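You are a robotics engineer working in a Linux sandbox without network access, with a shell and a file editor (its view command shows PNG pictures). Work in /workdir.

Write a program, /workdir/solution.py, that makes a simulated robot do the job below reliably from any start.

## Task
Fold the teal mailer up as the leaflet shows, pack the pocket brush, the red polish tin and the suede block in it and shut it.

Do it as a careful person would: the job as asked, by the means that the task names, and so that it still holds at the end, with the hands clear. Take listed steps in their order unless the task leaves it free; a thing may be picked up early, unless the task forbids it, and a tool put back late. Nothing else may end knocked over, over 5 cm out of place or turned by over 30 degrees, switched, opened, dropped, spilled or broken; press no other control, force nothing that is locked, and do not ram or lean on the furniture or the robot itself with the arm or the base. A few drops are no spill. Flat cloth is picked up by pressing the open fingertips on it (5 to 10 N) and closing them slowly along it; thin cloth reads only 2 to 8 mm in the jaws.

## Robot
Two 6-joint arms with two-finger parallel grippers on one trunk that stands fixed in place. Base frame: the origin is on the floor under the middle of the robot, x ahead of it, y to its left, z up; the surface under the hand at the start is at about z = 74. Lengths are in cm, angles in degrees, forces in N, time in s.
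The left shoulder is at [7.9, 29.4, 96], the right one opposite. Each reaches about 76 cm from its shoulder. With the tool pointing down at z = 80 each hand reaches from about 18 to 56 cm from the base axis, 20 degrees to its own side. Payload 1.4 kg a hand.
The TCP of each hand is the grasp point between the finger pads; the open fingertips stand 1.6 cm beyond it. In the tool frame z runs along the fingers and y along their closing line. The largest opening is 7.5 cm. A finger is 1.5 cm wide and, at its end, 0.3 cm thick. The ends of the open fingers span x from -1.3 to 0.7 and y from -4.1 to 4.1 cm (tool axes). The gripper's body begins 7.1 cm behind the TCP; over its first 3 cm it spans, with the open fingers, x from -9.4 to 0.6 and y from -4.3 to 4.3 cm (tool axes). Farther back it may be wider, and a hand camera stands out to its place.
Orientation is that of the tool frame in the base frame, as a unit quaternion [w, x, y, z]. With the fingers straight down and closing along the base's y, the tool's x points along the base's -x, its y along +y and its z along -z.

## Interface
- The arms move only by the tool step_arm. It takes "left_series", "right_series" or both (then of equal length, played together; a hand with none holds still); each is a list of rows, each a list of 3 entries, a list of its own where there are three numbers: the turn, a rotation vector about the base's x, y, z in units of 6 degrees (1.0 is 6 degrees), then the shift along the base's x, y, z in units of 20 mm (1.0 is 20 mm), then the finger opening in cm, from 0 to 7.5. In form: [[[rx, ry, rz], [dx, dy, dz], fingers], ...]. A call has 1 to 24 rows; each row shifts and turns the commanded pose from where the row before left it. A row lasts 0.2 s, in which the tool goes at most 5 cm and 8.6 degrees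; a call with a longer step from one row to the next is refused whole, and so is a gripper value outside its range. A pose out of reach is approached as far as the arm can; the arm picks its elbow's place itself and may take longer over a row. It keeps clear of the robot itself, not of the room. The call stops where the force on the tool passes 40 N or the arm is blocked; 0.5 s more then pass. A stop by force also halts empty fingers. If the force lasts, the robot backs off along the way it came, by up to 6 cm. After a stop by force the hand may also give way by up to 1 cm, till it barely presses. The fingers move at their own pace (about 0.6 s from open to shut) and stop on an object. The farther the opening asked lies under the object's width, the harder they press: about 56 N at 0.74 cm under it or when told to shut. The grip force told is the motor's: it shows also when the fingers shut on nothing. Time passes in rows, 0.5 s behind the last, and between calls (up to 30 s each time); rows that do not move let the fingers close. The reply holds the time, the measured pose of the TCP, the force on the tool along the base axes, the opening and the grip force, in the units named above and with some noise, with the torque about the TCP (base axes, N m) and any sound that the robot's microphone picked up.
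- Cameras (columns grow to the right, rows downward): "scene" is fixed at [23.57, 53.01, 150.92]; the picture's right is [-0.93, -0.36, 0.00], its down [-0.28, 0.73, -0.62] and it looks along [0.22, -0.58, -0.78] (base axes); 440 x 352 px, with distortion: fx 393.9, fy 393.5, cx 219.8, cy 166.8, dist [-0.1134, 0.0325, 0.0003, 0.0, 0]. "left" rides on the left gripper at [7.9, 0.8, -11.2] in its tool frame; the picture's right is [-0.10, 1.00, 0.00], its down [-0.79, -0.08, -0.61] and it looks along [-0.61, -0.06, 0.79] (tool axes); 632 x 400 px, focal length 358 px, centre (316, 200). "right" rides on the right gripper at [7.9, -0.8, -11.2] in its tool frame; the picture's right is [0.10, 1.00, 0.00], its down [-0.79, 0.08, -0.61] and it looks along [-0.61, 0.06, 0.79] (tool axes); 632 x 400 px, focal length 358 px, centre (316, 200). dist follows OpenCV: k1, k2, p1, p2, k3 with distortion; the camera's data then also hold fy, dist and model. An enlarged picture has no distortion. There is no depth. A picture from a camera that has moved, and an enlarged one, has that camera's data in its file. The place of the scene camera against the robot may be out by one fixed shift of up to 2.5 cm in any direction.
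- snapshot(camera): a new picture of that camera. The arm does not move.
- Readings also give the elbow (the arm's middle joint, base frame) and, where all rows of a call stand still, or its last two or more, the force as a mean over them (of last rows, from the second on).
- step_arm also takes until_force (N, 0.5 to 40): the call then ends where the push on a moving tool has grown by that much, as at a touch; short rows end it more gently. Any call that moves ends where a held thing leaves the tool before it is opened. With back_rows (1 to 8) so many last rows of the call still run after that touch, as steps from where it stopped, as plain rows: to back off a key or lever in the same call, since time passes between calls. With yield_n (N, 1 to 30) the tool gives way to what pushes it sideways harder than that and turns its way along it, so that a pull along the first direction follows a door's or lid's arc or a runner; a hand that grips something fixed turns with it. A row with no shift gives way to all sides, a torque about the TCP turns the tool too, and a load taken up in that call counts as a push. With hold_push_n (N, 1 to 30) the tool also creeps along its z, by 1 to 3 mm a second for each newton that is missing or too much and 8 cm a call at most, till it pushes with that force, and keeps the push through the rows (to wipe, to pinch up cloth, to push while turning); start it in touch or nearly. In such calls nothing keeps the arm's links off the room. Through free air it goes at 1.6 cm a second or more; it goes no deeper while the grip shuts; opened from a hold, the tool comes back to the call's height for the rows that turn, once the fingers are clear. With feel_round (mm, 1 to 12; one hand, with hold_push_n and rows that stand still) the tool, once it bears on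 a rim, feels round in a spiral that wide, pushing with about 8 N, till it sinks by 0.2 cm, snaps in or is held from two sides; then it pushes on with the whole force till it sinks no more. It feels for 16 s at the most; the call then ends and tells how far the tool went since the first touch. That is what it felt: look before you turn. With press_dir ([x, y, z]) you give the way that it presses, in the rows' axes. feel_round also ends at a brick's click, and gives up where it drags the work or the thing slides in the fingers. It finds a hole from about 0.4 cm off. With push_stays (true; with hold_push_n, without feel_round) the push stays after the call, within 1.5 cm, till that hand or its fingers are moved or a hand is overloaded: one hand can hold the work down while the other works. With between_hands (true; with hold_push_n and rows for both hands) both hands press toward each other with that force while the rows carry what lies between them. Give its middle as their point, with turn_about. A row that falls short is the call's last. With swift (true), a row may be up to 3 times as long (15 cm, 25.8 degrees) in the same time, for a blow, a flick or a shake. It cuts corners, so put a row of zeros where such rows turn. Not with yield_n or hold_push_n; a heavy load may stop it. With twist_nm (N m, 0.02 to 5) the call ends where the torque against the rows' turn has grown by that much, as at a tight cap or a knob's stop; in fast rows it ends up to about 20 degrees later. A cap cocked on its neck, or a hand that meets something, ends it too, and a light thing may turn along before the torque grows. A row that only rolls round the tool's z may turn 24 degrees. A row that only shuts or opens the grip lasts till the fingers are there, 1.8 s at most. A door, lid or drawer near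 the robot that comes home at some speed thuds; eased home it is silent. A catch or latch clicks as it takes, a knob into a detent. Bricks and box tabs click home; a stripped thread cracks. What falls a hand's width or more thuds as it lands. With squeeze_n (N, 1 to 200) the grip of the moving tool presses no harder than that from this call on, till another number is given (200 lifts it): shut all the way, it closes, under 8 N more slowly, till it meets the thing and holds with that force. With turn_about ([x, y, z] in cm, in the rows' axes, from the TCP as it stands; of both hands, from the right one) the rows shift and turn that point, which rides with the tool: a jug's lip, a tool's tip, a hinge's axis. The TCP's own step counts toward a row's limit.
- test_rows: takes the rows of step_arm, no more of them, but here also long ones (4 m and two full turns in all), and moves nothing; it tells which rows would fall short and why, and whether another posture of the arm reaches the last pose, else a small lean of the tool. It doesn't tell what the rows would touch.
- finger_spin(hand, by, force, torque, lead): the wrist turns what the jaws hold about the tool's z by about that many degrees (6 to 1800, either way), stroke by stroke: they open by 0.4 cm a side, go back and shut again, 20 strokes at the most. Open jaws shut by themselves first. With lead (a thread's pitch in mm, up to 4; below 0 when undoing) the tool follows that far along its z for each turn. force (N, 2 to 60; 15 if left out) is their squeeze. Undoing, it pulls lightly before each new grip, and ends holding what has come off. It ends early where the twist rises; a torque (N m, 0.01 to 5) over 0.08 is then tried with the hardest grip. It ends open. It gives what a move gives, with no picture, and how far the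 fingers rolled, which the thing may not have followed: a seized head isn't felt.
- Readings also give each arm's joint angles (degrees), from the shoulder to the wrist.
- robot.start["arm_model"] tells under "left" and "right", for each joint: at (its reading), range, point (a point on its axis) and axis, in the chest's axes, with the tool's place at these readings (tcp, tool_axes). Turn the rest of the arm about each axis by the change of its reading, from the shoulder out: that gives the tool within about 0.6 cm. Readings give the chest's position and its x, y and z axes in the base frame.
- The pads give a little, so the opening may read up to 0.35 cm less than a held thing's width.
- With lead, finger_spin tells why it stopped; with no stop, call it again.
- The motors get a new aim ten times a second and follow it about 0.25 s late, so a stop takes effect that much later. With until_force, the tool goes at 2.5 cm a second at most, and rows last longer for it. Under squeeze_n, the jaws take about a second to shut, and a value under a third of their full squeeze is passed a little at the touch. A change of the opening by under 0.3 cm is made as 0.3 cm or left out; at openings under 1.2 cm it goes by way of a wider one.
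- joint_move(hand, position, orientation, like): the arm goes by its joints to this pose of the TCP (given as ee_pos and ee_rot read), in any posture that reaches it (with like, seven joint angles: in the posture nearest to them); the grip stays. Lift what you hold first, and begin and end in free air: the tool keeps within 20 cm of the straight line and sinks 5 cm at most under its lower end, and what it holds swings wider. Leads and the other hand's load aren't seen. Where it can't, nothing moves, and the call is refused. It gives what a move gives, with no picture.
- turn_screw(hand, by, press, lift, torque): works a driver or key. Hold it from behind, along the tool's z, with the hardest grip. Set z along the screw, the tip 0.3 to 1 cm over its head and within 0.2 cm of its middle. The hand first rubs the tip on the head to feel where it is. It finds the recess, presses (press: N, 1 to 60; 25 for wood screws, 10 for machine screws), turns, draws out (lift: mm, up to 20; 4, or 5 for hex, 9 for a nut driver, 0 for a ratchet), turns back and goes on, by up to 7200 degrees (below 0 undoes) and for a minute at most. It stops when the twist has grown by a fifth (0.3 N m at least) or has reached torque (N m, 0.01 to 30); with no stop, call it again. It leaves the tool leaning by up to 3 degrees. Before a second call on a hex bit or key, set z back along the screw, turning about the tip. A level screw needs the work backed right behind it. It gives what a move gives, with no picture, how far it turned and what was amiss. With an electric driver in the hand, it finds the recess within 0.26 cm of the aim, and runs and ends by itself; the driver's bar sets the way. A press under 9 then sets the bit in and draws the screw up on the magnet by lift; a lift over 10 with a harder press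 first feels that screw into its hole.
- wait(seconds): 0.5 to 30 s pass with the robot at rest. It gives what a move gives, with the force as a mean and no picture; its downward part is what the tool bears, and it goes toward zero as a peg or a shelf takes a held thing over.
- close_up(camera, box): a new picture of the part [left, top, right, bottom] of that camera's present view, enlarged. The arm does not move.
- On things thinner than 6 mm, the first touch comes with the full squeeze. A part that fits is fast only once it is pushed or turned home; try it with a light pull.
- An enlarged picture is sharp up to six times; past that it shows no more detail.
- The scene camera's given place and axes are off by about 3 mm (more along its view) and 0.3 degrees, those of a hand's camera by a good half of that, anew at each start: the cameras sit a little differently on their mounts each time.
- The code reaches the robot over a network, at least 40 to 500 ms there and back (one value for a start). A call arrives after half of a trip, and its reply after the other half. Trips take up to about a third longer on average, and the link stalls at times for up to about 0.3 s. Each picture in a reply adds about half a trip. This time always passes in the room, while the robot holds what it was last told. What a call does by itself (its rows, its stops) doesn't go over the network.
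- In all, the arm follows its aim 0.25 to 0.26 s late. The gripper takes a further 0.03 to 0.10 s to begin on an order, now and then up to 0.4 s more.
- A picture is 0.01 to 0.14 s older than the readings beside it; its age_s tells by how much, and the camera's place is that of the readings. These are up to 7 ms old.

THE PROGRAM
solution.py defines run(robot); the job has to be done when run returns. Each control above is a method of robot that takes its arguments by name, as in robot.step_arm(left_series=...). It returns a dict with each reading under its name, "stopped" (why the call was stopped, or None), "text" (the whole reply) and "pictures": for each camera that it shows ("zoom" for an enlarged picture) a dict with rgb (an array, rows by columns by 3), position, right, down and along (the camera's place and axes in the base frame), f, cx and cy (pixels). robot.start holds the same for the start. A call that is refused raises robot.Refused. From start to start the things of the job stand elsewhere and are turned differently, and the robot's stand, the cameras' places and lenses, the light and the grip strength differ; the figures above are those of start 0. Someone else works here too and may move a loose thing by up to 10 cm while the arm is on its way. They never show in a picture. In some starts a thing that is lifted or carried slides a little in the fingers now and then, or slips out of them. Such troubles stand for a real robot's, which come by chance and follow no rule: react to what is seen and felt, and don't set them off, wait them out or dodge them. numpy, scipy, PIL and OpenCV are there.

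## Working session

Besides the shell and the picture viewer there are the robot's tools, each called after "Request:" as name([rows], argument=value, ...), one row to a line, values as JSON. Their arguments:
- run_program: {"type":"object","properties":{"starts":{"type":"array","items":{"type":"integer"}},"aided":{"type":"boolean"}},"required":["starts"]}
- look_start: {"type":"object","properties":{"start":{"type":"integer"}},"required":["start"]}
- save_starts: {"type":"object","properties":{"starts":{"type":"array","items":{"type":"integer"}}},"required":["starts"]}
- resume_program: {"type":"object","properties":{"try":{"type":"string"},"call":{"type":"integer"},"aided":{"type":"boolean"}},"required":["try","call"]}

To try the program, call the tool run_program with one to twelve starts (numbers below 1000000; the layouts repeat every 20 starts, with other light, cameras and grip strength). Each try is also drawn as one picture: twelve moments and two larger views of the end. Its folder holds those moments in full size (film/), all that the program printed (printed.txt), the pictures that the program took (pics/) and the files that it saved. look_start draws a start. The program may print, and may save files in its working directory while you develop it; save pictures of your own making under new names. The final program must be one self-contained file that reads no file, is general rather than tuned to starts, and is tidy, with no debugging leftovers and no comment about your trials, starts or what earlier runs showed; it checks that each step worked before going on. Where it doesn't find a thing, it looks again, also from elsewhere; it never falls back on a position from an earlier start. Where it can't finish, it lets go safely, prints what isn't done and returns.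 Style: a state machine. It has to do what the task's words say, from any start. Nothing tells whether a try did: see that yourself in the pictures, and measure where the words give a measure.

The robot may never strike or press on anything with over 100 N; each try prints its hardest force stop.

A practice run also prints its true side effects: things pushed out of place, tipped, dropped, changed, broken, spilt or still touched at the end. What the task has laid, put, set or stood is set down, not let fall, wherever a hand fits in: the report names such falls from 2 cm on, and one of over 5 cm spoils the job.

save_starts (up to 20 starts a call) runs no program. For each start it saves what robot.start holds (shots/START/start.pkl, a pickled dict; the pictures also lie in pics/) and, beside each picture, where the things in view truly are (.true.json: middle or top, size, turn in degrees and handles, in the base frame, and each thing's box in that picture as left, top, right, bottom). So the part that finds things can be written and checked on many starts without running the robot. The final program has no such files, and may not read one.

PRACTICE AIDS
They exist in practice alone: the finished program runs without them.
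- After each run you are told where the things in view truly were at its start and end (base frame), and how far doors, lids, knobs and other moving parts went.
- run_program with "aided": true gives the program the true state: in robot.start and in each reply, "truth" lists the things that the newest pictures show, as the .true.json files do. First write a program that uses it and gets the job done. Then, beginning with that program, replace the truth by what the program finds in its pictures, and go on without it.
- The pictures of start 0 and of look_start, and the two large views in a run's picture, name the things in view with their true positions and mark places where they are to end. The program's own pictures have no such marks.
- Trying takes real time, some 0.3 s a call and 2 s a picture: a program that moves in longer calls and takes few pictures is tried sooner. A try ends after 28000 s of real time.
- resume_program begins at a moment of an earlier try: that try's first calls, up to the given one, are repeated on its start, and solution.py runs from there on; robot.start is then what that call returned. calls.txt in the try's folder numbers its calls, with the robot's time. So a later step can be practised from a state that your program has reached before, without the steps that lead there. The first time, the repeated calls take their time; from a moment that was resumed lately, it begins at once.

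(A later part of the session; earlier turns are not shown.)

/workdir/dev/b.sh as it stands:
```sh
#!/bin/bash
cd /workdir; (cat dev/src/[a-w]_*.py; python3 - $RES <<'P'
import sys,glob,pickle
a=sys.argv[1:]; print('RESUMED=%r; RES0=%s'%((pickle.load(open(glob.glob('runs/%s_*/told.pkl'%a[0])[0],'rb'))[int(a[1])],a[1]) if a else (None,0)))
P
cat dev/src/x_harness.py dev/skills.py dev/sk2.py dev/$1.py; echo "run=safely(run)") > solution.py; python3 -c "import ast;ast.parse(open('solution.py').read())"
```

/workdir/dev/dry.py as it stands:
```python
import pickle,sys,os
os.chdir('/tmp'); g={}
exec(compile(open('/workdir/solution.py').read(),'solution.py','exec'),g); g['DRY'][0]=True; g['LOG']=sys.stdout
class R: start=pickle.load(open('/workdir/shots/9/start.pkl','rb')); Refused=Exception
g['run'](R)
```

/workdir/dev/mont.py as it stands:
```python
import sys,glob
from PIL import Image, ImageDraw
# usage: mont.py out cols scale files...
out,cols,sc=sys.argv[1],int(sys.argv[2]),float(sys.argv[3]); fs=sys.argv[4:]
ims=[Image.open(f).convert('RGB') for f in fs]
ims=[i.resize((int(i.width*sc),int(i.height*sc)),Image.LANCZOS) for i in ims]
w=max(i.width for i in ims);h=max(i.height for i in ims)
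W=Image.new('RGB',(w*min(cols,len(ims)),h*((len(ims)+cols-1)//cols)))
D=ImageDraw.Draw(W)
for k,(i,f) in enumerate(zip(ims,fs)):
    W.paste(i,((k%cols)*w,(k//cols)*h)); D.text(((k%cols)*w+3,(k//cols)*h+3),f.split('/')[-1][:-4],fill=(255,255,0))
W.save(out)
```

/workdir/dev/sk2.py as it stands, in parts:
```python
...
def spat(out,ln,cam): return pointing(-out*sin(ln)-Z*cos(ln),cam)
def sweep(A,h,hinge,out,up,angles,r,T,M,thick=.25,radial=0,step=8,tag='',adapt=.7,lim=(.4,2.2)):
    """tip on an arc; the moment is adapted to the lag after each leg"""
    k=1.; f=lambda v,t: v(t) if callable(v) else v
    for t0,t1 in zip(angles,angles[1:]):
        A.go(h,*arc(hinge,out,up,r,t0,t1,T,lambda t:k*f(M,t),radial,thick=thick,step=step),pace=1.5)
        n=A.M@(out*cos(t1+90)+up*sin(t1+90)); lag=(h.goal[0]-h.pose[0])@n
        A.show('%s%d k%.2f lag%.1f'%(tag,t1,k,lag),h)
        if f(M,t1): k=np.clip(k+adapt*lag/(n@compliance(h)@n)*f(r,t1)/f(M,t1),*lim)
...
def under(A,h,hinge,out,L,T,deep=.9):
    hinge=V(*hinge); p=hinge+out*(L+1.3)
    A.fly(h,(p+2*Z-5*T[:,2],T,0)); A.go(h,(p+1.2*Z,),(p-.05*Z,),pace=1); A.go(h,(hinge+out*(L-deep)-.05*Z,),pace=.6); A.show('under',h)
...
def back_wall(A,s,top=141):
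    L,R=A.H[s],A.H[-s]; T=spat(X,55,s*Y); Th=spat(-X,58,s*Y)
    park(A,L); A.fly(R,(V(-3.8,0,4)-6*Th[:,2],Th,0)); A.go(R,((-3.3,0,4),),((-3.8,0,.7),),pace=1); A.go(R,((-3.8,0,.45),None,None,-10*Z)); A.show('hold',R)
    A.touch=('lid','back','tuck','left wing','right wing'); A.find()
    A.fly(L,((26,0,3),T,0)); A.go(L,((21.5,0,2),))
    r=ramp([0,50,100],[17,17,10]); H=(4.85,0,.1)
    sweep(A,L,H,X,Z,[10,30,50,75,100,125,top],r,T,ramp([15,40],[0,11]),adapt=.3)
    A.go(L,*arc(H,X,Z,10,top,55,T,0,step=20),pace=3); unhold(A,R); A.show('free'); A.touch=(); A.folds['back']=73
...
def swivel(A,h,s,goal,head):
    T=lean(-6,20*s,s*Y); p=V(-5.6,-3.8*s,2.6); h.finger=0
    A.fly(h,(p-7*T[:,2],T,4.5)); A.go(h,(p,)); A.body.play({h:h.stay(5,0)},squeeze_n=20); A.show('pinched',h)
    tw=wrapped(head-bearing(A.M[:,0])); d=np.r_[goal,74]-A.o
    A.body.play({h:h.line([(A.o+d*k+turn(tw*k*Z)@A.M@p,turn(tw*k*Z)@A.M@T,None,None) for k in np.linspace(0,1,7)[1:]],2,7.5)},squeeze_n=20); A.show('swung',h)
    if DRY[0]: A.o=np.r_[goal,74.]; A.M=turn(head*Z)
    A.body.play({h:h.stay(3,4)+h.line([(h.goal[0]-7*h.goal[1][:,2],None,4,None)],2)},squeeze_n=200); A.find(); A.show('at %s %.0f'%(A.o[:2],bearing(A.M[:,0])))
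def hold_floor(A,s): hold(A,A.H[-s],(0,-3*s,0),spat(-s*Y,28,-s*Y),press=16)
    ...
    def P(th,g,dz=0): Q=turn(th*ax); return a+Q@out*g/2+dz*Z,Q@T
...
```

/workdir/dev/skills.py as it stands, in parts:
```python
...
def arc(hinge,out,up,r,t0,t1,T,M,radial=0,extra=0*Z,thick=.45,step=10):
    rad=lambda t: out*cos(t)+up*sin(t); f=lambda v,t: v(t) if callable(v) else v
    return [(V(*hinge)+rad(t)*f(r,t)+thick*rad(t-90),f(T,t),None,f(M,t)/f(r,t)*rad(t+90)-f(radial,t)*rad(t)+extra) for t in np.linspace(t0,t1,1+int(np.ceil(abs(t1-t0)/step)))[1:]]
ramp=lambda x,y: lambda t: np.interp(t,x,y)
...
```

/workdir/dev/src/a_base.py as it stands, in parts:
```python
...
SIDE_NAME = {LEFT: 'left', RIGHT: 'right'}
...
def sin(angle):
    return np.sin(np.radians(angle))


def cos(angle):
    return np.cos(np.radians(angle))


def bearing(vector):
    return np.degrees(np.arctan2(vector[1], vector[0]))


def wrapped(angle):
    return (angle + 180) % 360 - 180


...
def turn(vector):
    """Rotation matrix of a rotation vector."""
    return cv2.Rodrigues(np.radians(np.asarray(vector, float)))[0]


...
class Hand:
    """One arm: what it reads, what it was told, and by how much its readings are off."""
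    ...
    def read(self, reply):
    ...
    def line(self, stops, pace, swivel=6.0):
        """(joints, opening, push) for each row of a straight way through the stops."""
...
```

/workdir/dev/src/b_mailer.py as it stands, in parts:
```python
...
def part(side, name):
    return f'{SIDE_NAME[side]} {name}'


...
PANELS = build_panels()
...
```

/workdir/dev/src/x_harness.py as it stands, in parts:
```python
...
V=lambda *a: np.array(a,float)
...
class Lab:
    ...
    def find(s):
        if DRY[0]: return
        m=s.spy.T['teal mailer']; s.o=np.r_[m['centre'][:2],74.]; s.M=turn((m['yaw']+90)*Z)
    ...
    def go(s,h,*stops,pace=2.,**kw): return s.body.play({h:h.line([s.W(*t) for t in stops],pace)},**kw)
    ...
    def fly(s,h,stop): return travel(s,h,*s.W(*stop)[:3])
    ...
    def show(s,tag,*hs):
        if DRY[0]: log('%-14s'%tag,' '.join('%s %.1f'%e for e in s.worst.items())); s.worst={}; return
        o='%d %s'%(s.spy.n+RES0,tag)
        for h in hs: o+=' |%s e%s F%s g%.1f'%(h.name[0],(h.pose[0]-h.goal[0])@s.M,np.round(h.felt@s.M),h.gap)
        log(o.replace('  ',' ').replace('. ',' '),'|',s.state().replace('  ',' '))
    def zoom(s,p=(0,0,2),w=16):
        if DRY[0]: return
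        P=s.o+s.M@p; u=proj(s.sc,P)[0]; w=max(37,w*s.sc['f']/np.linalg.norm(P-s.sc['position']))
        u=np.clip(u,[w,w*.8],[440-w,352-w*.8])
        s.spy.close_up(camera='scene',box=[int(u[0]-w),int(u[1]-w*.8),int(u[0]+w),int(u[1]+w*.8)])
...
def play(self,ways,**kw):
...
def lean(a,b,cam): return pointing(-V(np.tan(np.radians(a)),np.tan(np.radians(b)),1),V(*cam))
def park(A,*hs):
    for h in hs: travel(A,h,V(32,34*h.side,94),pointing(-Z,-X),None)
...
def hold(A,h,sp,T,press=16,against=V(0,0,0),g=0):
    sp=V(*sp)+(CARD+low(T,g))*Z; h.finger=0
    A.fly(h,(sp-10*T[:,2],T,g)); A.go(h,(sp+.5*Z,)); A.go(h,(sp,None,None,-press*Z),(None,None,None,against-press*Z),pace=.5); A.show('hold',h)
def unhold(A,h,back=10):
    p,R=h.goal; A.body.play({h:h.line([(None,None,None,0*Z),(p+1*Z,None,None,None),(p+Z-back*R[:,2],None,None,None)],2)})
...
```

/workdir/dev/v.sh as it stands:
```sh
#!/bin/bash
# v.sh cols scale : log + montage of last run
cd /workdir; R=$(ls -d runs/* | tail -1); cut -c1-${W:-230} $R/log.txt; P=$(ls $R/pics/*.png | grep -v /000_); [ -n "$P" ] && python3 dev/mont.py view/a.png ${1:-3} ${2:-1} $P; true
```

View /workdir/view/a.png

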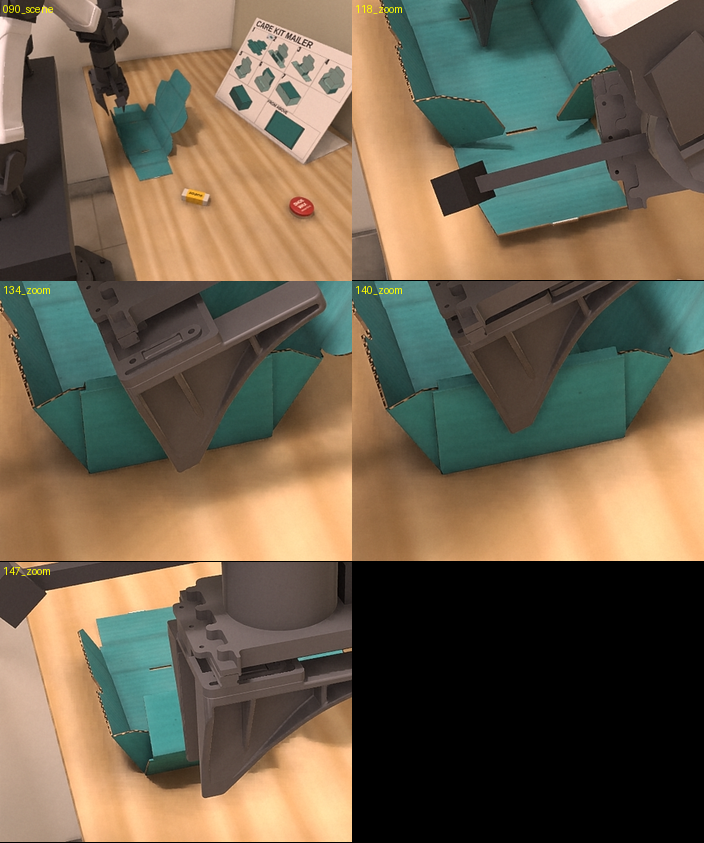

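```bash
cd /workdir
python3 - <<'P'
import json,glob
f=sorted(glob.glob('shots/9/pics/*scene*.true.json'))[0]
d=json.load(open(f))
d=d if isinstance(d,list) else d.get('things',d)
for t in d: print({k:v for k,v in t.items() if k not in('box',)})
P
grep -E "^[0-9]+ (125|141|138|110|free)" runs/048_start9/log.txt | cut -c1-200; echo; cut -c1-200 runs/044_start9/log.txt | tail -32
```

```text
{'name': 'teal mailer', 'centre': [41.1, -4.5, 74.1], 'size': [16.1, 9.7, 0.2], 'yaw': -112.0, 'tilt': 0, 'foot_top_z': [74.0, 74.2]}
{'name': 'pocket brush', 'centre': [53.4, 19.4, 75.0], 'size': [2.8, 8.0, 2.0], 'yaw': -10.0, 'tilt': 0, 'foot_top_z': [74.0, 76.0]}
{'name': 'teal mailer inside', 'top': [41.5, -4.6, 74.2], 'size': [12.2, 7.1], 'yaw': -112.0}
{'name': 'red polish tin', 'centre': [65.1, -39.6, 74.9], 'size': [5.4, 5.4, 1.8], 'yaw': 12.0, 'tilt': 0, 'foot_top_z': [74.0, 75.8]}
{'name': 'suede block', 'centre': [43.8, -28.6, 74.9], 'size': [2.4, 6.2, 1.8], 'yaw': 52.0, 'tilt': 0, 'foot_top_z': [74.0, 75.8]}
{'name': 'teal mailer front wall', 'centre': [34.3, -1.7, 74.1], 'moves': 'turns', 'axis': [0.38, 0.92, 0.0], 'pivot': [36.6, -2.6, 74.1], 'now': 0.0, 'shut_open': [90.0, 0.0]}
{'name': 'teal mailer right inner wall', 'centre': [34.9, -19.5, 74.1], 'handles': [[34.2, -21.2, 74.1]], 'moves': 'turns', 'axis': [-0.92, 0.38, 0.0], 'pivot': [35.9, -17.2, 74.1], 'now': -0.0, 'shut_open': [90.0, 0.0]}
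{'name': 'teal mailer left front ear', 'centre': [38.2, 7.5, 74.1], 'handles': [[39.1, 8.8, 74.1]], 'moves': 'turns', 'axis': [0.92, -0.38, 0.0], 'pivot': [37.2, 5.6, 74.1], 'now': -0.0, 'shut_open': [90.0, 0.0]}
{'name': 'teal mailer right wall top', 'centre': [36.0, -17.0, 74.1], 'moves': 'turns', 'axis': [-0.92, 0.38, 0.0], 'pivot': [36.1, -16.8, 74.1], 'now': -0.0, 'shut_open': [90.0, 0.0]}
{'name': 'teal mailer right outer wall', 'centre': [37.0, -14.4, 74.1], 'moves': 'turns', 'axis': [-0.92, 0.38, 0.0], 'pivot': [38.0, -11.9, 74.1], 'now': -0.0, 'shut_open': [90.0, 0.0]}
{'name': 'teal mailer right front ear', 'centre': [30.6, -10.9, 74.1], 'handles': [[30.4, -12.5, 74.1]], 'moves': 'turns', 'axis': [-0.92, 0.38, 0.0], 'pivot': [31.2, -8.9, 74.1], 'now': -0.0, 'shut_open': [90.0, 0.0]}
{'name': 'teal mailer right back ear', 'centre': [44.1, -16.4, 74.1], 'handles': [[43.1, -17.7, 74.1]], 'moves': 'turns', 'axis': [-0.92, 0.38, 0.0], 'pivot': [45.1, -14.6, 74.1], 'now': 0.0, 'shut_open': [90.0, 0.0]}
{'name': 'teal mailer left outer wall', 'centre': [45.2, 5.4, 74.1], 'moves': 'turns', 'axis': [0.92, -0.38, 0.0], 'pivot': [44.2, 3.0, 74.1], 'now': -0.0, 'shut_open': [90.0, 0.0]}
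{'name': 'teal mailer left wall top', 'centre': [46.3, 8.0, 74.1], 'moves': 'turns', 'axis': [0.92, -0.38, 0.0], 'pivot': [46.2, 7.8, 74.1], 'now': -0.0, 'shut_open': [90.0, 0.0]}
{'name': 'teal mailer right lid wing', 'centre': [51.4, -18.6, 74.1], 'handles': [[51.7, -20.6, 74.1]], 'moves': 'turns', 'axis': [-0.92, 0.38, 0.0], 'pivot': [52.0, -16.8, 74.1], 'now': 0.0, 'shut_open': [90.0, 0.0]}
{'name': 'teal mailer left inner wall', 'centre': [47.3, 10.6, 74.1], 'handles': [[48.0, 12.3, 74.1]], 'moves': 'turns', 'axis': [0.92, -0.38, 0.0], 'pivot': [46.3, 8.3, 74.1], 'now': -0.0, 'shut_open': [90.0, 0.0]}
31 free | M [ 0.2 -0.  1.4] y0 t16 BW=16 FW=12
42 125 k0.91 lag0.1 |r e[ 0.2 -0.1 -0 ] F[-4 1 -2.] g0.0 | M [0. 0. 0.1] y0 t0 BW=119 FW=12 L=7
43 141 k1.23 lag-0.0 |r e[ 0 -0.1 -0.1] F[-3 0 -2.] g0.0 | M [0. 0. 0.1] y0 t0 BW=137 FW=12 L=7
45 free | M [0. 0. 0.1] y0 t0 BW=65 FW=12
56 110 k1.14 lag-0.2 |l e[ 0.2 -0.3 -0.1] F[ 3 -0 -1.] g0.0 | M [0. 0. 0.1] y0 t0 BW=65 FW=114
57 138 k0.80 lag-0.0 |l e[-0.1 -0.2 -0.1] F[ 4 1 -3.] g0.0 | M [0. 0. 0.1] y0 t0 BW=65 FW=139 LFE=-2 RFE=-2
59 free | M [0. 0. 0.1] y0 t0 BW=65 FW=71
74 free | M [0. 0. 0.1] y0 t0 BW=62 FW=62 LFE=74
80 free | M [0. 0. 0.1] y0 t0 BW=55 FW=62 LBE=72
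91 free | M [-0.1 0.  0.1] y0 t0 BW=55 FW=62 LBE=72 LFE=74 RFE=73
97 free | M [0. 0. 0.1] y0 t0 BW=46 FW=62 LBE=72 LFE=74
124 free | M [ 0. -0.1 0.1] y0 t0 BW=46 FW=60 LBE=72 LFE=74 RFE=73

6 right (10.7, 270, 15) 9 turned to [35.8 1.6] -83 | M [0. 0. 0.1] y0 t0 
11 left (10.7, 270, 15) 9 turned to [35.7 1.9] -85 | M [0. 0. 0.1] y0 t0 
16 left (10.7, 270, 15) 9 turned to [35.6 2.1] -86 | M [0. 0. 0.1] y0 t0 
21 left (10.7, 270, 15) 9 turned to [35.6 2.1] -86 | M [0. 0. 0.1] y0 t0 
26 claw d6.06 6.29 5.25 | M [-0.2 0.  0.1] y0 t0 FW=8
27 let go | M [-0.2 0.  0.1] y0 t0 FW=8
32 claw d5.57 5.77 4.51 | M [ 0.2 -0.  0.1] y0 t0 TF=10
33 let go | M [ 0.1 -0.  0.1] y0 t0 TF=10
36 hold |l e[-0.1 -0 -0.2] F[ 1 -0 -11.] g0.0 | M [0. 0. 0.1] y0 t0 FW=8 TF=10
39 under |r e[0.4 0.1 0.5] F[-4 1 -3.] g0.0 | M [0. 0. 0.1] y0 t0 FW=8 TF=12
40 15 k1.00 lag-0.2 |r e[ 0.1 -0  0.2] F[-2 -0 1.] g0.0 | M [0. 0. 0.1] y0 t0 BW=8 FW=8 L=8 TF=16
41 30 k0.76 lag0.0 |r e[-0 -0 -0.] F[-1 -0 1.] g0.0 | M [0. 0. 0.1] y0 t0 BW=18 FW=8 L=14 TF=16
42 50 k0.79 lag-0.2 |r e[0.1 0 0.4] F[-3 1 -1.] g0.0 | M [0. 0. 0.1] y0 t0 BW=22 FW=8 L=43 TF=12
43 75 k0.46 lag-0.2 |r e[-0.1 -0.2 0.5] F[-2 1 -1.] g0.0 | M [0. 0. 0.1] y0 t0 BW=28 FW=8 L=77 TF=12
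44 100 k0.40 lag0.0 |r e[ 0.1 -0.1 -0.2] F[-2 0 -1.] g0.0 | M [0. 0. 0.1] y0 t0 BW=33 FW=8 L=97 TF=12
45 125 k0.54 lag-0.1 |r e[-0 -0.2 -0.1] F[-2 1 -1.] g0.0 | M [0. 0. 0.1] y0 t0 BW=28 FW=8 L=120 TF=12
46 145 k0.40 lag-0.2 |r e[-0.2 -0.2 -0.1] F[-0 1 -0.] g0.0 | M [0. 0. 0.1] y0 t0 BW=25 FW=8 L=137 TF=12
48 free | M [0. 0. 0.1] y0 t0 BW=13 FW=8 L=81 TF=12
52 hold |r e[ 0.1 -0.5 -0.3] F[ -0  1 -18.] g0.0 | M [0. 0. 0.1] y0 t0 BW=13 FW=8 L=70
55 under |l e[-0.7 0.2 0.3] F[ 7 1 -4.] g0.0 | M [0. 0. 0.1] y0 t0 BW=13 FW=9 L=70
56 25 k1.00 lag-0.5 |l e[ 0 -0.1 0.5] F[4 1 1.] g0.0 | M [0. 0. 0.1] y0 t0 BW=13 FW=34 L=70
57 50 k0.80 lag-0.2 |l e[ 0.1 -0.1 0.2] F[ 3 -0 0.] g0.0 | M [0. 0. 0.1] y0 t0 BW=13 FW=53 L=70
58 80 k0.70 lag0.1 |l e[-0.1 -0.2 -0.1] F[ 4 0 -1.] g0.0 | M [0. 0. 0.1] y0 t0 BW=13 FW=79 L=70
59 110 k0.79 lag-0.1 |l e[ 0.1 -0.2 -0.1] F[ 3 1 -1.] g0.0 | M [0. 0. 0.1] y0 t0 BW=13 FW=113 L=70
60 135 k0.61 lag-0.0 |l e[-0.1 -0.1 -0.1] F[ 3 0 -2.] g0.0 | M [0. 0. 0.1] y0 t0 BW=13 FW=136 L=70
61 160 k0.55 lag0.8 |l e[-0.6 -0.1 0.6] F[ 8 1 -7.] g0.0 | M [0. 0. 0.1] y0 t0 BW=13 FW=147 LFE=-19 L=70 RFE=-19
63 free | M [0. 0. 0.1] y0 t0 BW=13 FW=77 LFE=-6 L=70 RFE=-6 TF=12
71 left (16.2, 245, 15) 9 turned to [37.1 1.7] -65 | M [0. 0. 0.1] y0 t0 BW=11 FW=77 LFE=-6 L=66 RFE=-6
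77 left (16.2, 245, 15) 9 turned to [37.3 1.3] -37 | M [0. 0. 0.1] y0 t0 BW=11 FW=76 LFE=-7 L=65 RFE=-6 TF=12
82 left (16.2, 245, 0) 9 turned to [38.4 0.5] -5 | M [0. 0. 0.1] y0 t0 BW=10 FW=76 LFE=-7 L=63 RFE=-6 TF=12
```

```bash
cd /workdir && cat dev/skills.py | head -40; cat > dev/x13.py <<'E'
def run(robot):
    A=Lab(robot); s=-1; h=A.L
    T=spat(-X,55,s*Y); H=(-4.85,-2.5*s,.1)
    for t0,t1,M in ((138,146,35),(146,152,50),(152,158,65),(158,163,80)):
        A.go(h,*arc(H,-X,Z,4.,t0,t1,T,M,0,thick=.25,step=3),pace=1.5); A.show('%d M%d'%(t1,M),h)
    A.zoom((-3,0,1),10)
    A.go(h,*arc(H,-X,Z,4.3,160,70,T,0,step=20),((-10,-2.5*s,6),),pace=2); A.show('free')
E
RES="048 57" dev/b.sh x13
```

```text
def claw(A,h,hinge,out,length,cam,S=12,press=19,top=26,back=.9,tilt=0,share=.3,rows=4):
    hinge=V(*hinge); g=min(7.5,length+back+.7); a=hinge-out*back+(CARD+.6*abs(sin(tilt)))*Z; ax=np.cross(out,Z)
    T=turn(tilt*np.cross(Z,cam))@pointing(-Z,cam); sg=np.sign(T[:,1]@(-out))
    def P(th,g,dz=0): Q=turn(th*ax); return a+Q@out*g/2+dz*Z,Q@T
    h.finger=sg*g/2*share
    A.fly(h,(P(-1.3,g)[0]-8*T[:,2],T,g)); A.go(h,P(-1.3,g,.4),(*P(-1.3,g),g,-press*Z),pace=1.5)
    d=length+back
    w=h.line([A.W(*P(-1.3,d),d-.8,-press*Z)],.1); w+=[w[-1]]*3
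    A.body.play({h:w},squeeze_n=S); g1=h.gap
    h.finger=sg*d/2
    A.go(h,*[(*P(th,d-.1),d-1,-press*Z) for th in np.linspace(-1.3,top,rows+1)[1:]],pace=1,squeeze_n=S); A.show('claw d%.2f %.2f %.2f'%(d,g1,h.gap))
    A.go(h,(*P(top,7.5),7.5,-3*Z),(*P(top*.8,7.5,1.5),7.5,0*Z),(P(0,7.5,1.5)[0]-7*T[:,2],T,7.5,0*Z),pace=1.5,squeeze_n=200); A.show('let go'); h.finger=0
def arc(hinge,out,up,r,t0,t1,T,M,radial=0,extra=0*Z,thick=.45,step=10):
    rad=lambda t: out*cos(t)+up*sin(t); f=lambda v,t: v(t) if callable(v) else v
    return [(V(*hinge)+rad(t)*f(r,t)+thick*rad(t-90),f(T,t),None,f(M,t)/f(r,t)*rad(t+90)-f(radial,t)*rad(t)+extra) for t in np.linspace(t0,t1,1+int(np.ceil(abs(t1-t0)/step)))[1:]]
ramp=lambda x,y: lambda t: np.interp(t,x,y)
def carry(hinge,out,L,c,t0,t1,T,M,radial=0,step=10):
    dl=lambda t: max(0,90-t-np.degrees(np.arctan2(-T(t)[:,2]@out,-T(t)[2,2])))
    return [p for t in np.linspace(t0,t1,1+int(np.ceil(abs(t1-t0)/step)))[1:] for p in arc(hinge,out,Z,L-c*cos(dl(t)),t-1,t,T,M,radial,thick=.4+c*sin(dl(t)))]
TW=lean(-10,48,-X)
def lid_path(t0,t1,M):
    b=ramp([50,110],[10.2,6]); drop=ramp([50,110],[1.8,0]); o=[]
    for t in np.linspace(t0,t1,1+int(np.ceil(abs(t1-t0)/8)))[1:]:
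        n=V(-sin(t),0,cos(t)); m=M(t) if callable(M) else M
        o.append((V(4.85+11.5*cos(t)+1.0*(t<90)+1.0*sin(t)*(t>=90),b(t),11.5*sin(t)-drop(t)-.4*min(0,cos(t))),TW,0,m/11.5*n-np.interp(t,[30,70],[.7,0])*Y*(m>0)))
    return o
def lid_up(A):
    L,R=A.L,A.R
    claw(A,R,(-4.85,-4,0),-X,5.16,-Y,tilt=25,top=28)
    hold(A,R,(-8.5,-4,0),lean(0,-25,-Y),press=4); A.show('pedal')
    z=low(TW)+.1
    A.fly(L,(V(17.4,16,5),TW,0)); A.go(L,((17.4,13,z),),((17.4,10.2,z),),pace=1); A.show('under',L)
    unhold(A,R,4); hold(A,R,(0,-4,0),lean(0,-30,-Y),press=18,g=4)
    for t0,t1 in ((10,40),(40,70),(70,105)):
        A.go(L,*lid_path(t0,t1,13),pace=1.5); A.show(t1,L)
    A.go(L,*lid_path(105,42,0),((14,19,9),)); unhold(A,R); A.show('free'); A.folds={'back':52}
def back_over(A,top=150):
    L,R=A.L,A.R; A.fly(L,(V(14.5,17,8),TW,0)); A.touch=('lid','back','left wing','tuck'); A.go(L,*lid_path(35,40,0))
    for t0,t1 in ((40,105),(105,125),(125,top)):
        A.go(L,*lid_path(t0,t1,ramp([50,100],[0,12])),pace=1.5); A.show(t1,L)
```

Request:
resume_program(try="048_start9", call=57, aided=true)

```text
start 9: the program ran to its end; ended at 143 s after 7 calls; force stops 0; side effects: care box is still touched; picture: runs/051_start9/film.png
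truly, at the start (base frame, cm): teal mailer middle [41.1, -4.5, 74.1], turned -112.0 degrees; pocket brush middle [53.4, 19.4, 75.0], turned -10.0 degrees; teal mailer inside top [41.5, -4.6, 74.2], turned -112.0 degrees; red polish tin middle [65.1, -39.6, 74.9], turned 12.0 degrees; suede block middle [43.8, -28.6, 74.9], turned 52.0 degrees; teal mailer front wall middle [34.3, -1.7, 74.1], turned to 0.0 degrees (shut 90.0, open 0.0); teal mailer right inner wall middle [34.9, -19.5, 74.1], turned to -0.0 degrees (shut 90.0, open 0.0); teal mailer left front ear middle [38.2, 7.5, 74.1], turned to -0.0 degrees (shut 90.0, open 0.0); teal mailer right wall top middle [36.0, -17.0, 74.1], turned to -0.0 degrees (shut 90.0, open 0.0); teal mailer right outer wall middle [37.0, -14.4, 74.1], turned to -0.0 degrees (shut 90.0, open 0.0); teal mailer right front ear middle [30.6, -10.9, 74.1], turned to -0.0 degrees (shut 90.0, open 0.0); teal mailer right back ear middle [44.1, -16.4, 74.1], turned to 0.0 degrees (shut 90.0, open 0.0); teal mailer left outer wall middle [45.2, 5.4, 74.1], turned to -0.0 degrees (shut 90.0, open 0.0); teal mailer left wall top middle [46.3, 8.0, 74.1], turned to -0.0 degrees (shut 90.0, open 0.0); teal mailer right lid wing middle [51.4, -18.6, 74.1], turned to 0.0 degrees (shut 90.0, open 0.0); teal mailer left inner wall middle [47.3, 10.6, 74.1], turned to -0.0 degrees (shut 90.0, open 0.0)
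truly, at the end (base frame, cm): teal mailer middle [35.5, 3.0, 74.1], turned -178.0 degrees; pocket brush middle [53.4, 19.4, 75.0], turned -10.0 degrees; teal mailer inside top [35.5, 2.6, 74.2], turned -178.0 degrees; red polish tin middle [65.1, -39.6, 74.9], turned 12.0 degrees; suede block middle [43.8, -28.6, 74.9], turned 52.0 degrees; teal mailer back wall middle [35.7, -2.9, 76.5], turned to 64.9 degrees (shut 90.0, open 0.0); teal mailer front wall middle [35.4, 7.6, 76.6], turned to 95.1 degrees (shut 90.0, open 0.0); teal mailer left front ear middle [44.7, 9.3, 76.6], turned to -42.5 degrees (shut 90.0, open 0.0); teal mailer lid middle [35.8, -6.0, 83.1], turned to 1.1 degrees (shut 90.0, open 0.0); teal mailer left back ear middle [45.6, -2.6, 76.3], turned to -0.1 degrees (shut 90.0, open 0.0); teal mailer left outer wall middle [46.2, 3.4, 74.1], turned to 0.0 degrees (shut 90.0, open 0.0); teal mailer right back ear middle [25.8, -3.2, 76.3], turned to -0.1 degrees (shut 90.0, open 0.0); teal mailer right outer wall middle [24.8, 2.7, 74.1], turned to -0.0 degrees (shut 90.0, open 0.0); teal mailer right front ear middle [26.0, 8.7, 76.6], turned to -42.5 degrees (shut 90.0, open 0.0); teal mailer left wall top middle [49.0, 3.4, 74.1], turned to 0.0 degrees (shut 90.0, open 0.0); teal mailer left lid wing middle [45.0, -5.7, 83.3], turned to 0.1 degrees (shut 90.0, open 0.0)
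truly, parts that move: teal mailer front wall turns from 90 (shut) to 0 (open) degrees: 0 at the start, 0 to 165.1 on the way, 95.1 at the end; teal mailer right inner wall turns from 90 (shut) to 0 (open) degrees: -0 at the start, -0 to -0 on the way, 0 at the end; teal mailer left front ear turns from 90 (shut) to 0 (open) degrees: -0 at the start, -80.4 to 0.1 on the way, -42.5 at the end; teal mailer right wall top turns from 90 (shut) to 0 (open) degrees: -0 at the start, -0 to -0 on the way, -0 at the end; teal mailer right outer wall turns from 90 (shut) to 0 (open) degrees: -0 at the start, -0 to 0.1 on the way, -0 at the end; teal mailer right front ear turns from 90 (shut) to 0 (open) degrees: -0 at the start, -80.4 to -0 on the way, -42.5 at the end; teal mailer right back ear turns from 90 (shut) to 0 (open) degrees: 0 at the start, -0.1 to 0.1 on the way, -0.1 at the end; teal mailer left outer wall turns from 90 (shut) to 0 (open) degrees: -0 at the start, -0 to 0.5 on the way, 0 at the end
```

```bash
cd /workdir && dev/v.sh 2 .8
```

```text
59 146 M35 |l e[-0.1 -0.2 -0.3] F[ 7 1 -8.] g0.0 | M [0. 0. 0.1] y0 t0 BW=65 FW=148 LFE=-23 RFE=-23
60 152 M50 |l e[-0.2 -0.2 -0.4] F[ 7  0 -12.] g0.0 | M [0. 0. 0.1] y0 t0 BW=65 FW=156 LFE=-47 RFE=-47
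61 158 M65 |l e[-0.2 -0.2 -0.6] F[ 7  0 -15.] g0.0 | M [0. 0. 0.1] y0 t0 BW=65 FW=164 LFE=-75 RFE=-75
62 163 M80 |l e[-0.4 -0.1 -0.4] F[ 9  1 -20.] g0.0 | M [0. 0. 0.1] y0 t0 BW=65 FW=165 LFE=-80 RFE=-80
64 free | M [0. 0. 0.1] y0 t0 BW=65 FW=95 LFE=-42 RFE=-42
```

```bash
cd /workdir
grep -nE "^[0-9]+ " runs/048_start9/log.txt | cut -c1-150 | sed -n 1,24p
cat > dev/sk3.py <<'E'
def back_wall(A,s):
    L,R=A.H[s],A.H[-s]; T=spat(X,55,s*Y); Th=spat(-X,58,s*Y)
    park(A,L); A.fly(R,(V(-3.8,0,4)-6*Th[:,2],Th,0)); A.go(R,((-3.3,0,4),),((-3.8,0,.7),),pace=1); A.go(R,((-3.8,0,.45),None,None,-10*Z)); A.show('hold',R)
    A.touch=('lid','back','tuck','left wing','right wing'); A.find()
    A.fly(L,((26,0,3),T,0)); A.go(L,((21.5,0,2),))
    r=ramp([0,50,75,115],[17,17,12,4.2]); H=(4.85,0,.1)
    sweep(A,L,H,X,Z,[10,30,50,75,95,115,135],r,T,ramp([15,40],[0,11]),adapt=.3)
    A.go(L,(None,None,None,V(-1.5,0,-3.)))
    A.go(R,(None,None,None,0*Z),((-4.5,0,1.5),),(V(-4.5,0,1.5)-14*Th[:,2],)); A.show('holder out',L)
    for t0,t1 in ((135,148),(148,163)):
        A.go(L,*arc(H,X,Z,4.2,t0,t1,T,ramp([135,140,148,160],[12,15,45,80]),ramp([135,148,160],[1.2,4,3]),thick=.25,step=4),pace=1.5); A.show(t1,L)
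    A.go(L,*arc(H,X,Z,4.2,163,150,T,0,step=20),*arc(H,X,Z,4.2,150,70,T,0,step=20),((10,0,5),),pace=2); A.show('free'); A.touch=(); A.folds.update({'back':90,'left back ear':-42,'right back ear':-42})
def front_wall(A,s,top=138):
    L,R=A.H[s],A.H[-s]; T=spat(-X,55,s*Y); H=(-4.85,-2.5*s,.1)
    hold(A,L,(1.5,-s,0),lean(-14,22*s,s*Y),press=15)
    under(A,R,H,-X,5.16,T,deep=.7); A.touch=('front',)
    sweep(A,R,H,-X,Z,[3,25,50,80,110,top],ramp([0,50],[4.3,4.]),T,11)
    A.go(R,*arc(H,-X,Z,4.3,top,60,T,0,step=20),((-10,-2.5*s,6),),pace=2); unhold(A,L); A.show('free'); A.touch=(); A.folds['front']=71
def grip_pose(h): return V(-4.85,5.6*h.side,1.1),lean(0,20*h.side,h.side*Y)
def grip(A,h):
    p,T=grip_pose(h); h.finger=0; A.touch=('front',)
    A.fly(h,(p-1.1*X-8*T[:,2],T,6)); A.go(h,(p-1.1*X,)); 
    A.go(h,(p-.7*X,None,4),(p-.3*X,None,2),(p,None,0),(None,),(None,),(None,),squeeze_n=25); A.show('pinched',h); A.folds['front']=90
def press(A,h,F=12): A.go(h,(None,None,None,-F*Z),(None,)); A.show('pressed',h)
def ungrip(A,h):
    p,T=grip_pose(h); A.go(h,(None,None,None,0*Z),(None,None,2),(p-.6*X,None,4),(p-X,None,5.5),(p-X-8*T[:,2],),squeeze_n=200); A.show('ungripped')
def swivel(A,h,goal,head):
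    p,T=grip_pose(h); tw=wrapped(head-bearing(A.M[:,0])); d=np.r_[goal,74]-A.o
    A.body.play({h:h.line([(A.o+d*k+turn(tw*k*Z)@A.M@p,turn(tw*k*Z)@A.M@T,None,None) for k in np.linspace(0,1,7)[1:]],2,7.5)}); A.show('swung',h)
    if DRY[0]: A.o=np.r_[goal,74.]; A.M=turn(head*Z)
    A.find(); A.show('at %s %.0f'%(A.o[:2],bearing(A.M[:,0])))
def ear(A,s,wall,top=125):
    h=A.H[s]; e=1 if wall=='back' else -1; w=90; along=V(e*cos(w),0,sin(w)); inward=V(-e*sin(w),0,cos(w))
    T=lean(-15 if e>0 else -10,55*s,-X); t0=-65 if e>0 else -10
    H=V(4.85*e,7.84*s,.08)+2.1*along; p=H+3.4*s*Y-2.2*inward if e<0 else H+3.3*(s*Y*cos(t0)+inward*sin(t0))+.6*X; A.touch=(wall,part(s,wall+' ear'))
    A.fly(h,(p+5*s*Y+2*Z,T,0)); A.go(h,(p+2*s*Y,),(p,))
    sweep(A,h,H,s*Y,inward,[t0,0,45,90,top] if e>0 else [t0,45,90,top],3.3,T,ramp([t0+10,t0+25,40],[0,4,3]),thick=.55,step=14,adapt=.3)
    A.go(h,*arc(H,s*Y,inward,3.5,top,55,T,0,step=25),(H+7*s*Y+2*inward+2*Z,),pace=2); A.show('free'); A.touch=(); A.folds[part(s,wall+' ear')]=65
def side_wall(A,s):
    h=A.H[s]; o=A.H[-s]; T=spat(s*Y,55,-X); P=lambda b,z,a=-1.5: V(a,b*s,z); F=lambda b,z: V(0,b*s,z)
    A.touch=[n for n in PANELS if SIDE_NAME[s] in n and 'wing' not in n]+['front']
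    A.fly(h,(P(21,2)-5*T[:,2],T,0)); A.go(h,(P(20.5,1.5),),(P(20.2,.3),),pace=1.5)
    p,G=grip_pose(o); A.go(o,(None,None,None,0*Z),(p+1.0*Z,turn(2.5*s*X)@G),(None,),pace=1); A.show('box lifted',o); A.zoom((0,14*s,1),8)
    A.go(h,(P(17.9,.3),),(P(17.6,1.7),),pace=1); A.show('under',h)
    A.go(o,(p,G),(None,None,None,-12*Z),pace=1); A.show('box down',o)
    A.go(h,(P(16.8,2.6),None,None,F(-1.5,1.5)),pace=.7); A.show('lifted',h)
    A.go(h,(P(15.6,2.3),None,None,F(-2.5,1.)),(P(14.9,2.2),None,None,F(-2.5,1.5)),pace=.7); A.show('wedged',h)
    sweep(A,h,P(8.08,.1),s*Y,Z,[17,40,70,100],7.1,T,ramp([20,40,70,100],[14,10,10,14]),thick=0,adapt=.4)
    J=lean(-28,0,-X); k=np.sign(J[:,1]@F(-1,0)); h.finger=0
    tip=lambda b,z,g,T=J,F=0*Z: (P(b,z,-.7)-k*g/2*T[:,1],T,g,F)
    A.go(h,tip(9.5,7.6,0,lean(-20,35*s,-X)),tip(10.8,8.5,0),tip(10.8,8.5,7.5),pace=1); A.show('jaws',h); h.finger=k*3.75
    for pts in (((8,8.8,F(-2,0)),(5.8,8.2,F(-2,-1))),((4.3,6.2,F(-1,-2)),),((4.5,4,F(0,-2.3)),),((5.1,2.4,F(1,-2)),)):
        A.go(h,*[tip(b,z,7.5,F=f) for b,z,f in pts],pace=1); A.show(str(pts[-1][:2]),h)
    h.finger=0
    for g in (5,3,1.5,0):
        A.go(h,(P(7.85+g*.13,2.2,-.7),J,g,F(0,-2)),(None,),(None,),squeeze_n=20); A.show('gap %s'%g,h)
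    A.go(h,(None,),(None,),(None,)); A.show('wait',h); A.zoom((0,8*s,3),9)
    A.go(h,(None,None,3,0*Z),(None,),(None,),squeeze_n=200); A.show('open',h)
    A.go(h,(P(7.85,2.2,-.7)-9*J[:,2],)); A.show('free'); A.touch=()
    A.folds.update({part(s,n):90 for n in ('outer','top','inner','front ear','back ear')})
E
cat > dev/x14.py <<'E'
def run(robot):
    A=Lab(robot); s=-1; L,R=A.H[s],A.H[-s]
    if DRY[0]: A.o=V(35.5,3,74); A.M=turn(-88*Z); park(A,L,R)
    back_wall(A,s); A.find(); front_wall(A,s); A.find()
    park(A,R); grip(A,L); swivel(A,L,[38,0],0); press(A,L)
    ear(A,-s,'front'); ear(A,-s,'back'); park(A,R); ungrip(A,L); park(A,L); A.find(); A.zoom()
    grip(A,R); A.find(); press(A,R); ear(A,s,'front'); ear(A,s,'back')
    side_wall(A,s); park(A,L); ungrip(A,R); park(A,R); A.show('end'); A.zoom()
E
sed -i 's#dev/sk2.py dev/$1.py#dev/sk2.py dev/sk3.py dev/$1.py#' dev/b.sh; dev/b.sh x14; python3 dev/dry.py
```

```text
1:8 0.2s 1 [(-7.5, 3.0, 18, 180), (18.0, 4.0, 18, 225)] turned to [36.2 1 ] -78 | M [0. 0. 0.1] y0 t0 
2:14 0.3s 1 [(-7.5, 3.0, 18, 180), (18.0, 4.0, 18, 0)] turned to [35.5 2.8] -88 | M [0. 0. 0.1] y0 t0 
3:19 claw d6.06 6.14 5.03 | M [-0.2 0.  0.1] y0 t0 FW=9
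4:20 let go | M [-0.2 0.  0.1] y0 t0 FW=9
5:23 hold |r e[ 0.3 -0.2 -0.5] F[ -2  1 -14.] g0.0 | M [0. 0. 0.1] y0 t0 FW=9
6:26 under |l e[-0.4 0.2 0.4] F[ 5 0 -4.] g0.0 | M [0. 0. 0.1] y0 t0 FW=10
7:27 15 k1.00 lag-0.3 |l e[-0 -0  0.3] F[ 1 -1 -0.] g0.0 | M [ 0.1 -0.  1. ] y0 t11 BW=11 FW=20
8:28 30 k0.84 lag0.1 |l e[ 0 -0.1 -0.1] F[-0 -1 0.] g0.0 | M [ 0.4 -0.  2. ] y0 t23 BW=23 FW=21
9:29 48 k0.94 lag-0.0 |l e[ 0 -0 -0.] F[ 1 -0 -0.] g0.0 | M [1.3 0.1 3.4] y0 t42 BW=42 FW=19
10:31 free | M [ 0.2 -0.  1.4] y0 t16 BW=16 FW=12
11:35 hold |l e[ 0 -0.1 -0.2] F[-1 1 -9.] g0.0 | M [-0.2 0.  0.1] y0 t0 BW=15 FW=12
12:38 30 k1.00 lag-0.0 |r e[-0 -0.1 -0 ] F[-1 -0 1.] g0.0 | M [0. 0. 0.1] y0 t0 BW=28 FW=12 L=5
13:39 50 k0.98 lag-0.0 |r e[-0 -0.1 -0 ] F[-2 1 -0.] g0.0 | M [0. 0. 0.1] y0 t0 BW=43 FW=12 L=10 TF=2
14:40 75 k0.96 lag-0.1 |r e[-0.1 -0.2 -0 ] F[-1 0 -1.] g0.0 | M [0. 0. 0.1] y0 t0 BW=69 FW=12 L=10
15:41 100 k0.80 lag0.1 |r e[ 0.1 -0.1 -0.2] F[-3 1 -1.] g0.0 | M [0. 0. 0.1] y0 t0 BW=94 FW=12 L=8
16:42 125 k0.91 lag0.1 |r e[ 0.2 -0.1 -0 ] F[-4 1 -2.] g0.0 | M [0. 0. 0.1] y0 t0 BW=119 FW=12 L=7
17:43 141 k1.23 lag-0.0 |r e[ 0 -0.1 -0.1] F[-3 0 -2.] g0.0 | M [0. 0. 0.1] y0 t0 BW=137 FW=12 L=7
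18:45 free | M [0. 0. 0.1] y0 t0 BW=65 FW=12
19:49 hold |r e[-0.1 -0.4 -0.3] F[ 0  1 -18.] g0.0 | M [0. 0. 0.1] y0 t0 BW=65 FW=12
20:52 under |l e[-0.2 -0.1 0.3] F[ 3 -0 -2.] g0.0 | M [0. 0. 0.1] y0 t0 BW=65 FW=12
21:53 25 k1.00 lag-0.1 |l e[-0.1 -0.1 0.2] F[ 3 -1 0.] g0.0 | M [0. 0. 0.1] y0 t0 BW=65 FW=30
22:54 50 k0.94 lag0.2 |l e[-0.1 -0.1 -0.1] F[4 0 0.] g0.0 | M [0. 0. 0.1] y0 t0 BW=65 FW=48
23:55 80 k1.04 lag0.1 |l e[-0.1 -0.3 -0.2] F[ 4 1 -0.] g0.0 | M [0. 0. 0.1] y0 t0 BW=65 FW=80
24:56 110 k1.14 lag-0.2 |l e[ 0.2 -0.3 -0.1] F[ 3 -0 -1.] g0.0 | M [0. 0. 0.1] y0 t0 BW=65 FW=114
hold           hands 15.9 stand 6.4 table 1.5 card 99.0 joint 14.0 lead -3.9
30 k1.00 lag0.0 hands 24.5 stand 8.2 table 3.5 card 99.0 joint 23.6 lead -0.2
50 k1.00 lag0.0 hands 23.1 stand 8.6 table 10.8 card 99.0 joint 32.2 lead -0.3
75 k1.00 lag0.0 hands 16.0 stand 9.2 table 13.2 card 99.0 joint 32.3 lead -0.3
95 k1.00 lag0.0 hands 10.8 stand 7.9 table 9.7 card 99.0 joint 35.2 lead -0.3
115 k1.00 lag0.0 hands 7.7 stand 7.6 table 5.6 card 99.0 joint 37.5 lead -0.3
135 k1.00 lag0.0 hands 6.2 stand 7.6 table 4.8 card 99.0 joint 38.1 lead -0.5
holder out     hands 6.2 stand 6.2 table 1.5 card 99.0 joint 26.1 lead -2.9
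148            hands 18.6 stand 7.5 table 4.1 card 99.0 joint 38.8 lead -4.6
163            hands 18.5 stand 7.5 table 3.1 card 99.0 joint 39.2 lead -8.2
free           hands 18.5 stand 7.5 table 3.3 card 99.0 joint 33.8 lead -7.0
hold           hands 8.5 stand 1.7 table 7.2 card -0.0 joint 17.1 lead -5.0
under          hands 7.9 stand 7.5 table 1.6 card 14.1 joint 28.0 lead -0.0
25 k1.00 lag0.0 hands 6.3 stand 8.9 table 2.2 card 13.5 joint 29.4 lead -1.2
50 k1.00 lag0.0 hands 4.6 stand 8.9 table 3.6 card 12.3 joint 29.6 lead -1.2
80 k1.00 lag0.0 hands 2.9 stand 9.0 table 4.9 card 10.5 joint 29.9 lead -1.1
110 k1.00 lag0.0 hands 1.9 stand 9.0 table 5.5 card 8.5 joint 30.6 lead -0.7
138 k1.00 lag0.0 hands 0.7 stand 9.1 table 4.5 card 6.8 joint 31.5 lead -0.6
free           hands 1.5 stand 2.0 table 5.1 card 1.1 joint 28.4 lead -4.0
pinched        hands 9.3 stand -2.4 table 8.6 card 0.7 joint 14.0 lead -0.0
swung          hands 16.0 stand -2.4 table 8.6 card -2.6 joint 52.6 lead -0.0
at [38.  0.] 0 
pressed        hands 30.2 stand 11.4 table 8.6 card 0.7 joint 54.7 lead -3.9
45 k1.00 lag0.0 hands 12.9 stand 1.2 table 3.8 card 4.3 joint 19.6 lead -0.6
90 k1.00 lag0.0 hands 11.3 stand 5.8 table 3.8 card 2.0 joint 31.4 lead -0.3
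125 k1.00 lag0.0 hands 9.8 stand 6.4 table 3.8 card 0.1 joint 32.7 lead -0.4
free           hands 10.7 stand 5.4 table 3.8 card 1.2 joint 29.4 lead -0.0
0 k1.00 lag0.0 hands 15.9 stand 8.3 table 3.8 card 3.2 joint 29.6 lead -0.6
45 k1.00 lag0.0 hands 14.3 stand 10.5 table 3.8 card 3.4 joint 31.4 lead -0.5
90 k1.00 lag0.0 hands 12.2 stand 9.2 table 3.8 card 1.7 joint 32.1 lead -0.4
125 k1.00 lag0.0 hands 10.9 stand 9.1 table 3.8 card -0.1 joint 33.8 lead -0.3
free           hands 11.5 stand 8.9 table 3.8 card 1.1 joint 29.9 lead -0.0
ungripped      hands 18.1 stand 10.0 table 7.2 card -0.2 joint 14.0 lead -3.0
pinched        hands 29.9 stand 9.6 table 8.6 card -0.4 joint 16.4 lead -0.0
pressed        hands 30.1 stand 11.4 table 8.6 card -0.4 joint 60.2 lead -3.9
45 k1.00 lag0.0 hands 12.9 stand 1.2 table 3.8 card 4.3 joint 26.7 lead -0.6
90 k1.00 lag0.0 hands 11.3 stand 5.8 table 3.8 card 2.0 joint 34.9 lead -0.3
125 k1.00 lag0.0 hands 9.8 stand 6.4 table 3.8 card 0.1 joint 36.5 lead -0.4
free           hands 10.7 stand 5.4 table 3.8 card 1.2 joint 32.6 lead -0.0
0 k1.00 lag0.0 hands 15.9 stand 8.2 table 3.8 card 3.2 joint 32.8 lead -0.6
45 k1.00 lag0.0 hands 14.3 stand 10.5 table 3.8 card 3.4 joint 34.8 lead -0.6
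90 k1.00 lag0.0 hands 12.2 stand 9.2 table 3.8 card 1.7 joint 35.7 lead -0.4
125 k1.00 lag0.0 hands 10.9 stand 9.1 table 3.8 card -0.1 joint 37.5 lead -0.4
free           hands 11.5 stand 8.9 table 3.8 card 1.1 joint 33.1 lead -0.0
box lifted     hands 19.6 stand 8.1 table 1.8 card -0.4 joint 33.2 lead -2.9
under          hands 20.3 stand 8.1 table 1.8 card 9.9 joint 32.5 lead -0.0
box down       hands 19.5 stand 11.4 table 8.6 card -0.4 joint 60.2 lead -3.9
lifted         hands 18.4 stand 8.1 table 3.7 card 8.8 joint 32.3 lead -0.9
wedged         hands 16.8 stand 8.1 table 3.7 card 7.3 joint 32.2 lead -1.1
40 k1.00 lag0.0 hands 14.6 stand 8.1 table 4.6 card 5.3 joint 32.2 lead -0.8
70 k1.00 lag0.0 hands 11.2 stand 8.1 table 6.9 card 2.4 joint 32.4 lead -0.6
100 k1.00 lag0.0 hands 7.7 stand 8.1 table 8.6 card 0.0 joint 33.2 lead -0.5
jaws           hands 5.6 stand 4.0 table 9.4 card 0.4 joint 39.6 lead -0.3
(5.8, 8.2)     hands 3.4 stand 3.9 table 13.8 card 1.4 joint 46.4 lead -1.2
(4.3, 6.2)     hands 1.8 stand 3.5 table 11.8 card 1.5 joint 52.6 lead -0.7
(4.5, 4)       hands 2.0 stand 3.5 table 9.6 card 1.4 joint 51.1 lead -1.1
(5.1, 2.4)     hands 2.6 stand 3.5 table 8.0 card 1.5 joint 49.0 lead -1.6
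gap 5          hands 2.5 stand 3.5 table 7.8 card 1.5 joint 49.6 lead -0.8
gap 3          hands 2.2 stand 3.5 table 7.8 card 1.5 joint 50.0 lead -0.8
gap 1.5        hands 2.0 stand 3.5 table 7.8 card 1.5 joint 50.4 lead -0.8
gap 0          hands 1.8 stand 3.5 table 7.8 card 1.5 joint 50.8 lead -0.8
wait           hands 1.8 stand 3.5 table 7.8 card 1.5 joint 50.8 lead -0.8
open           hands 1.8 stand 3.5 table 7.8 card 1.5 joint 50.8 lead -0.0
free           hands 2.7 stand 1.1 table 9.3 card 2.3 joint 49.8 lead -0.0
ungripped      hands 6.6 stand 4.0 table 8.6 card -0.4 joint 20.9 lead -2.9
end            hands 34.2 stand 11.0 table 17.0 card 3.5 joint 14.0 lead -0.0
```

```bash
cd /workdir && python3 - <<'P'
s=open('dev/sk3.py').read()
s=s.replace("def grip_pose(h): return V(-4.85,5.6*h.side,1.1),lean(0,20*h.side,h.side*Y)\ndef grip(A,h):\n    p,T","def grip_pose(h): return V(-4.85,h.gb*h.side,1.1),lean(0,h.gl*h.side,h.side*Y)\nHand.gb=5.6; Hand.gl=20\ndef grip(A,h,b=5.6,ln=20):\n    h.gb,h.gl=b,ln; p,T")
s=s.replace("lean(-14,22*s,s*Y),press=15","lean(-12,22*s,s*Y),press=15").replace("def front_wall(A,s,top=138)","def front_wall(A,s,top=134)")
open('dev/sk3.py','w').write(s)
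P
sed -i 's/grip(A,L); swivel/grip(A,L,3.5,12); swivel/' dev/x14.py; RES="048 31" dev/b.sh x14; python3 dev/dry.py | grep -E "pinched|swung|134"
```

```text
134 k1.00 lag0.0 hands 1.3 stand 9.1 table 4.7 card 7.0 joint 31.6 lead -0.5
pinched        hands 10.1 stand 0.4 table 9.0 card 2.7 joint 14.0 lead -0.0
swung          hands 15.3 stand 0.6 table 9.0 card -3.0 joint 53.1 lead -0.0
pinched        hands 25.5 stand 9.6 table 8.6 card -0.4 joint 16.4 lead -0.0
```

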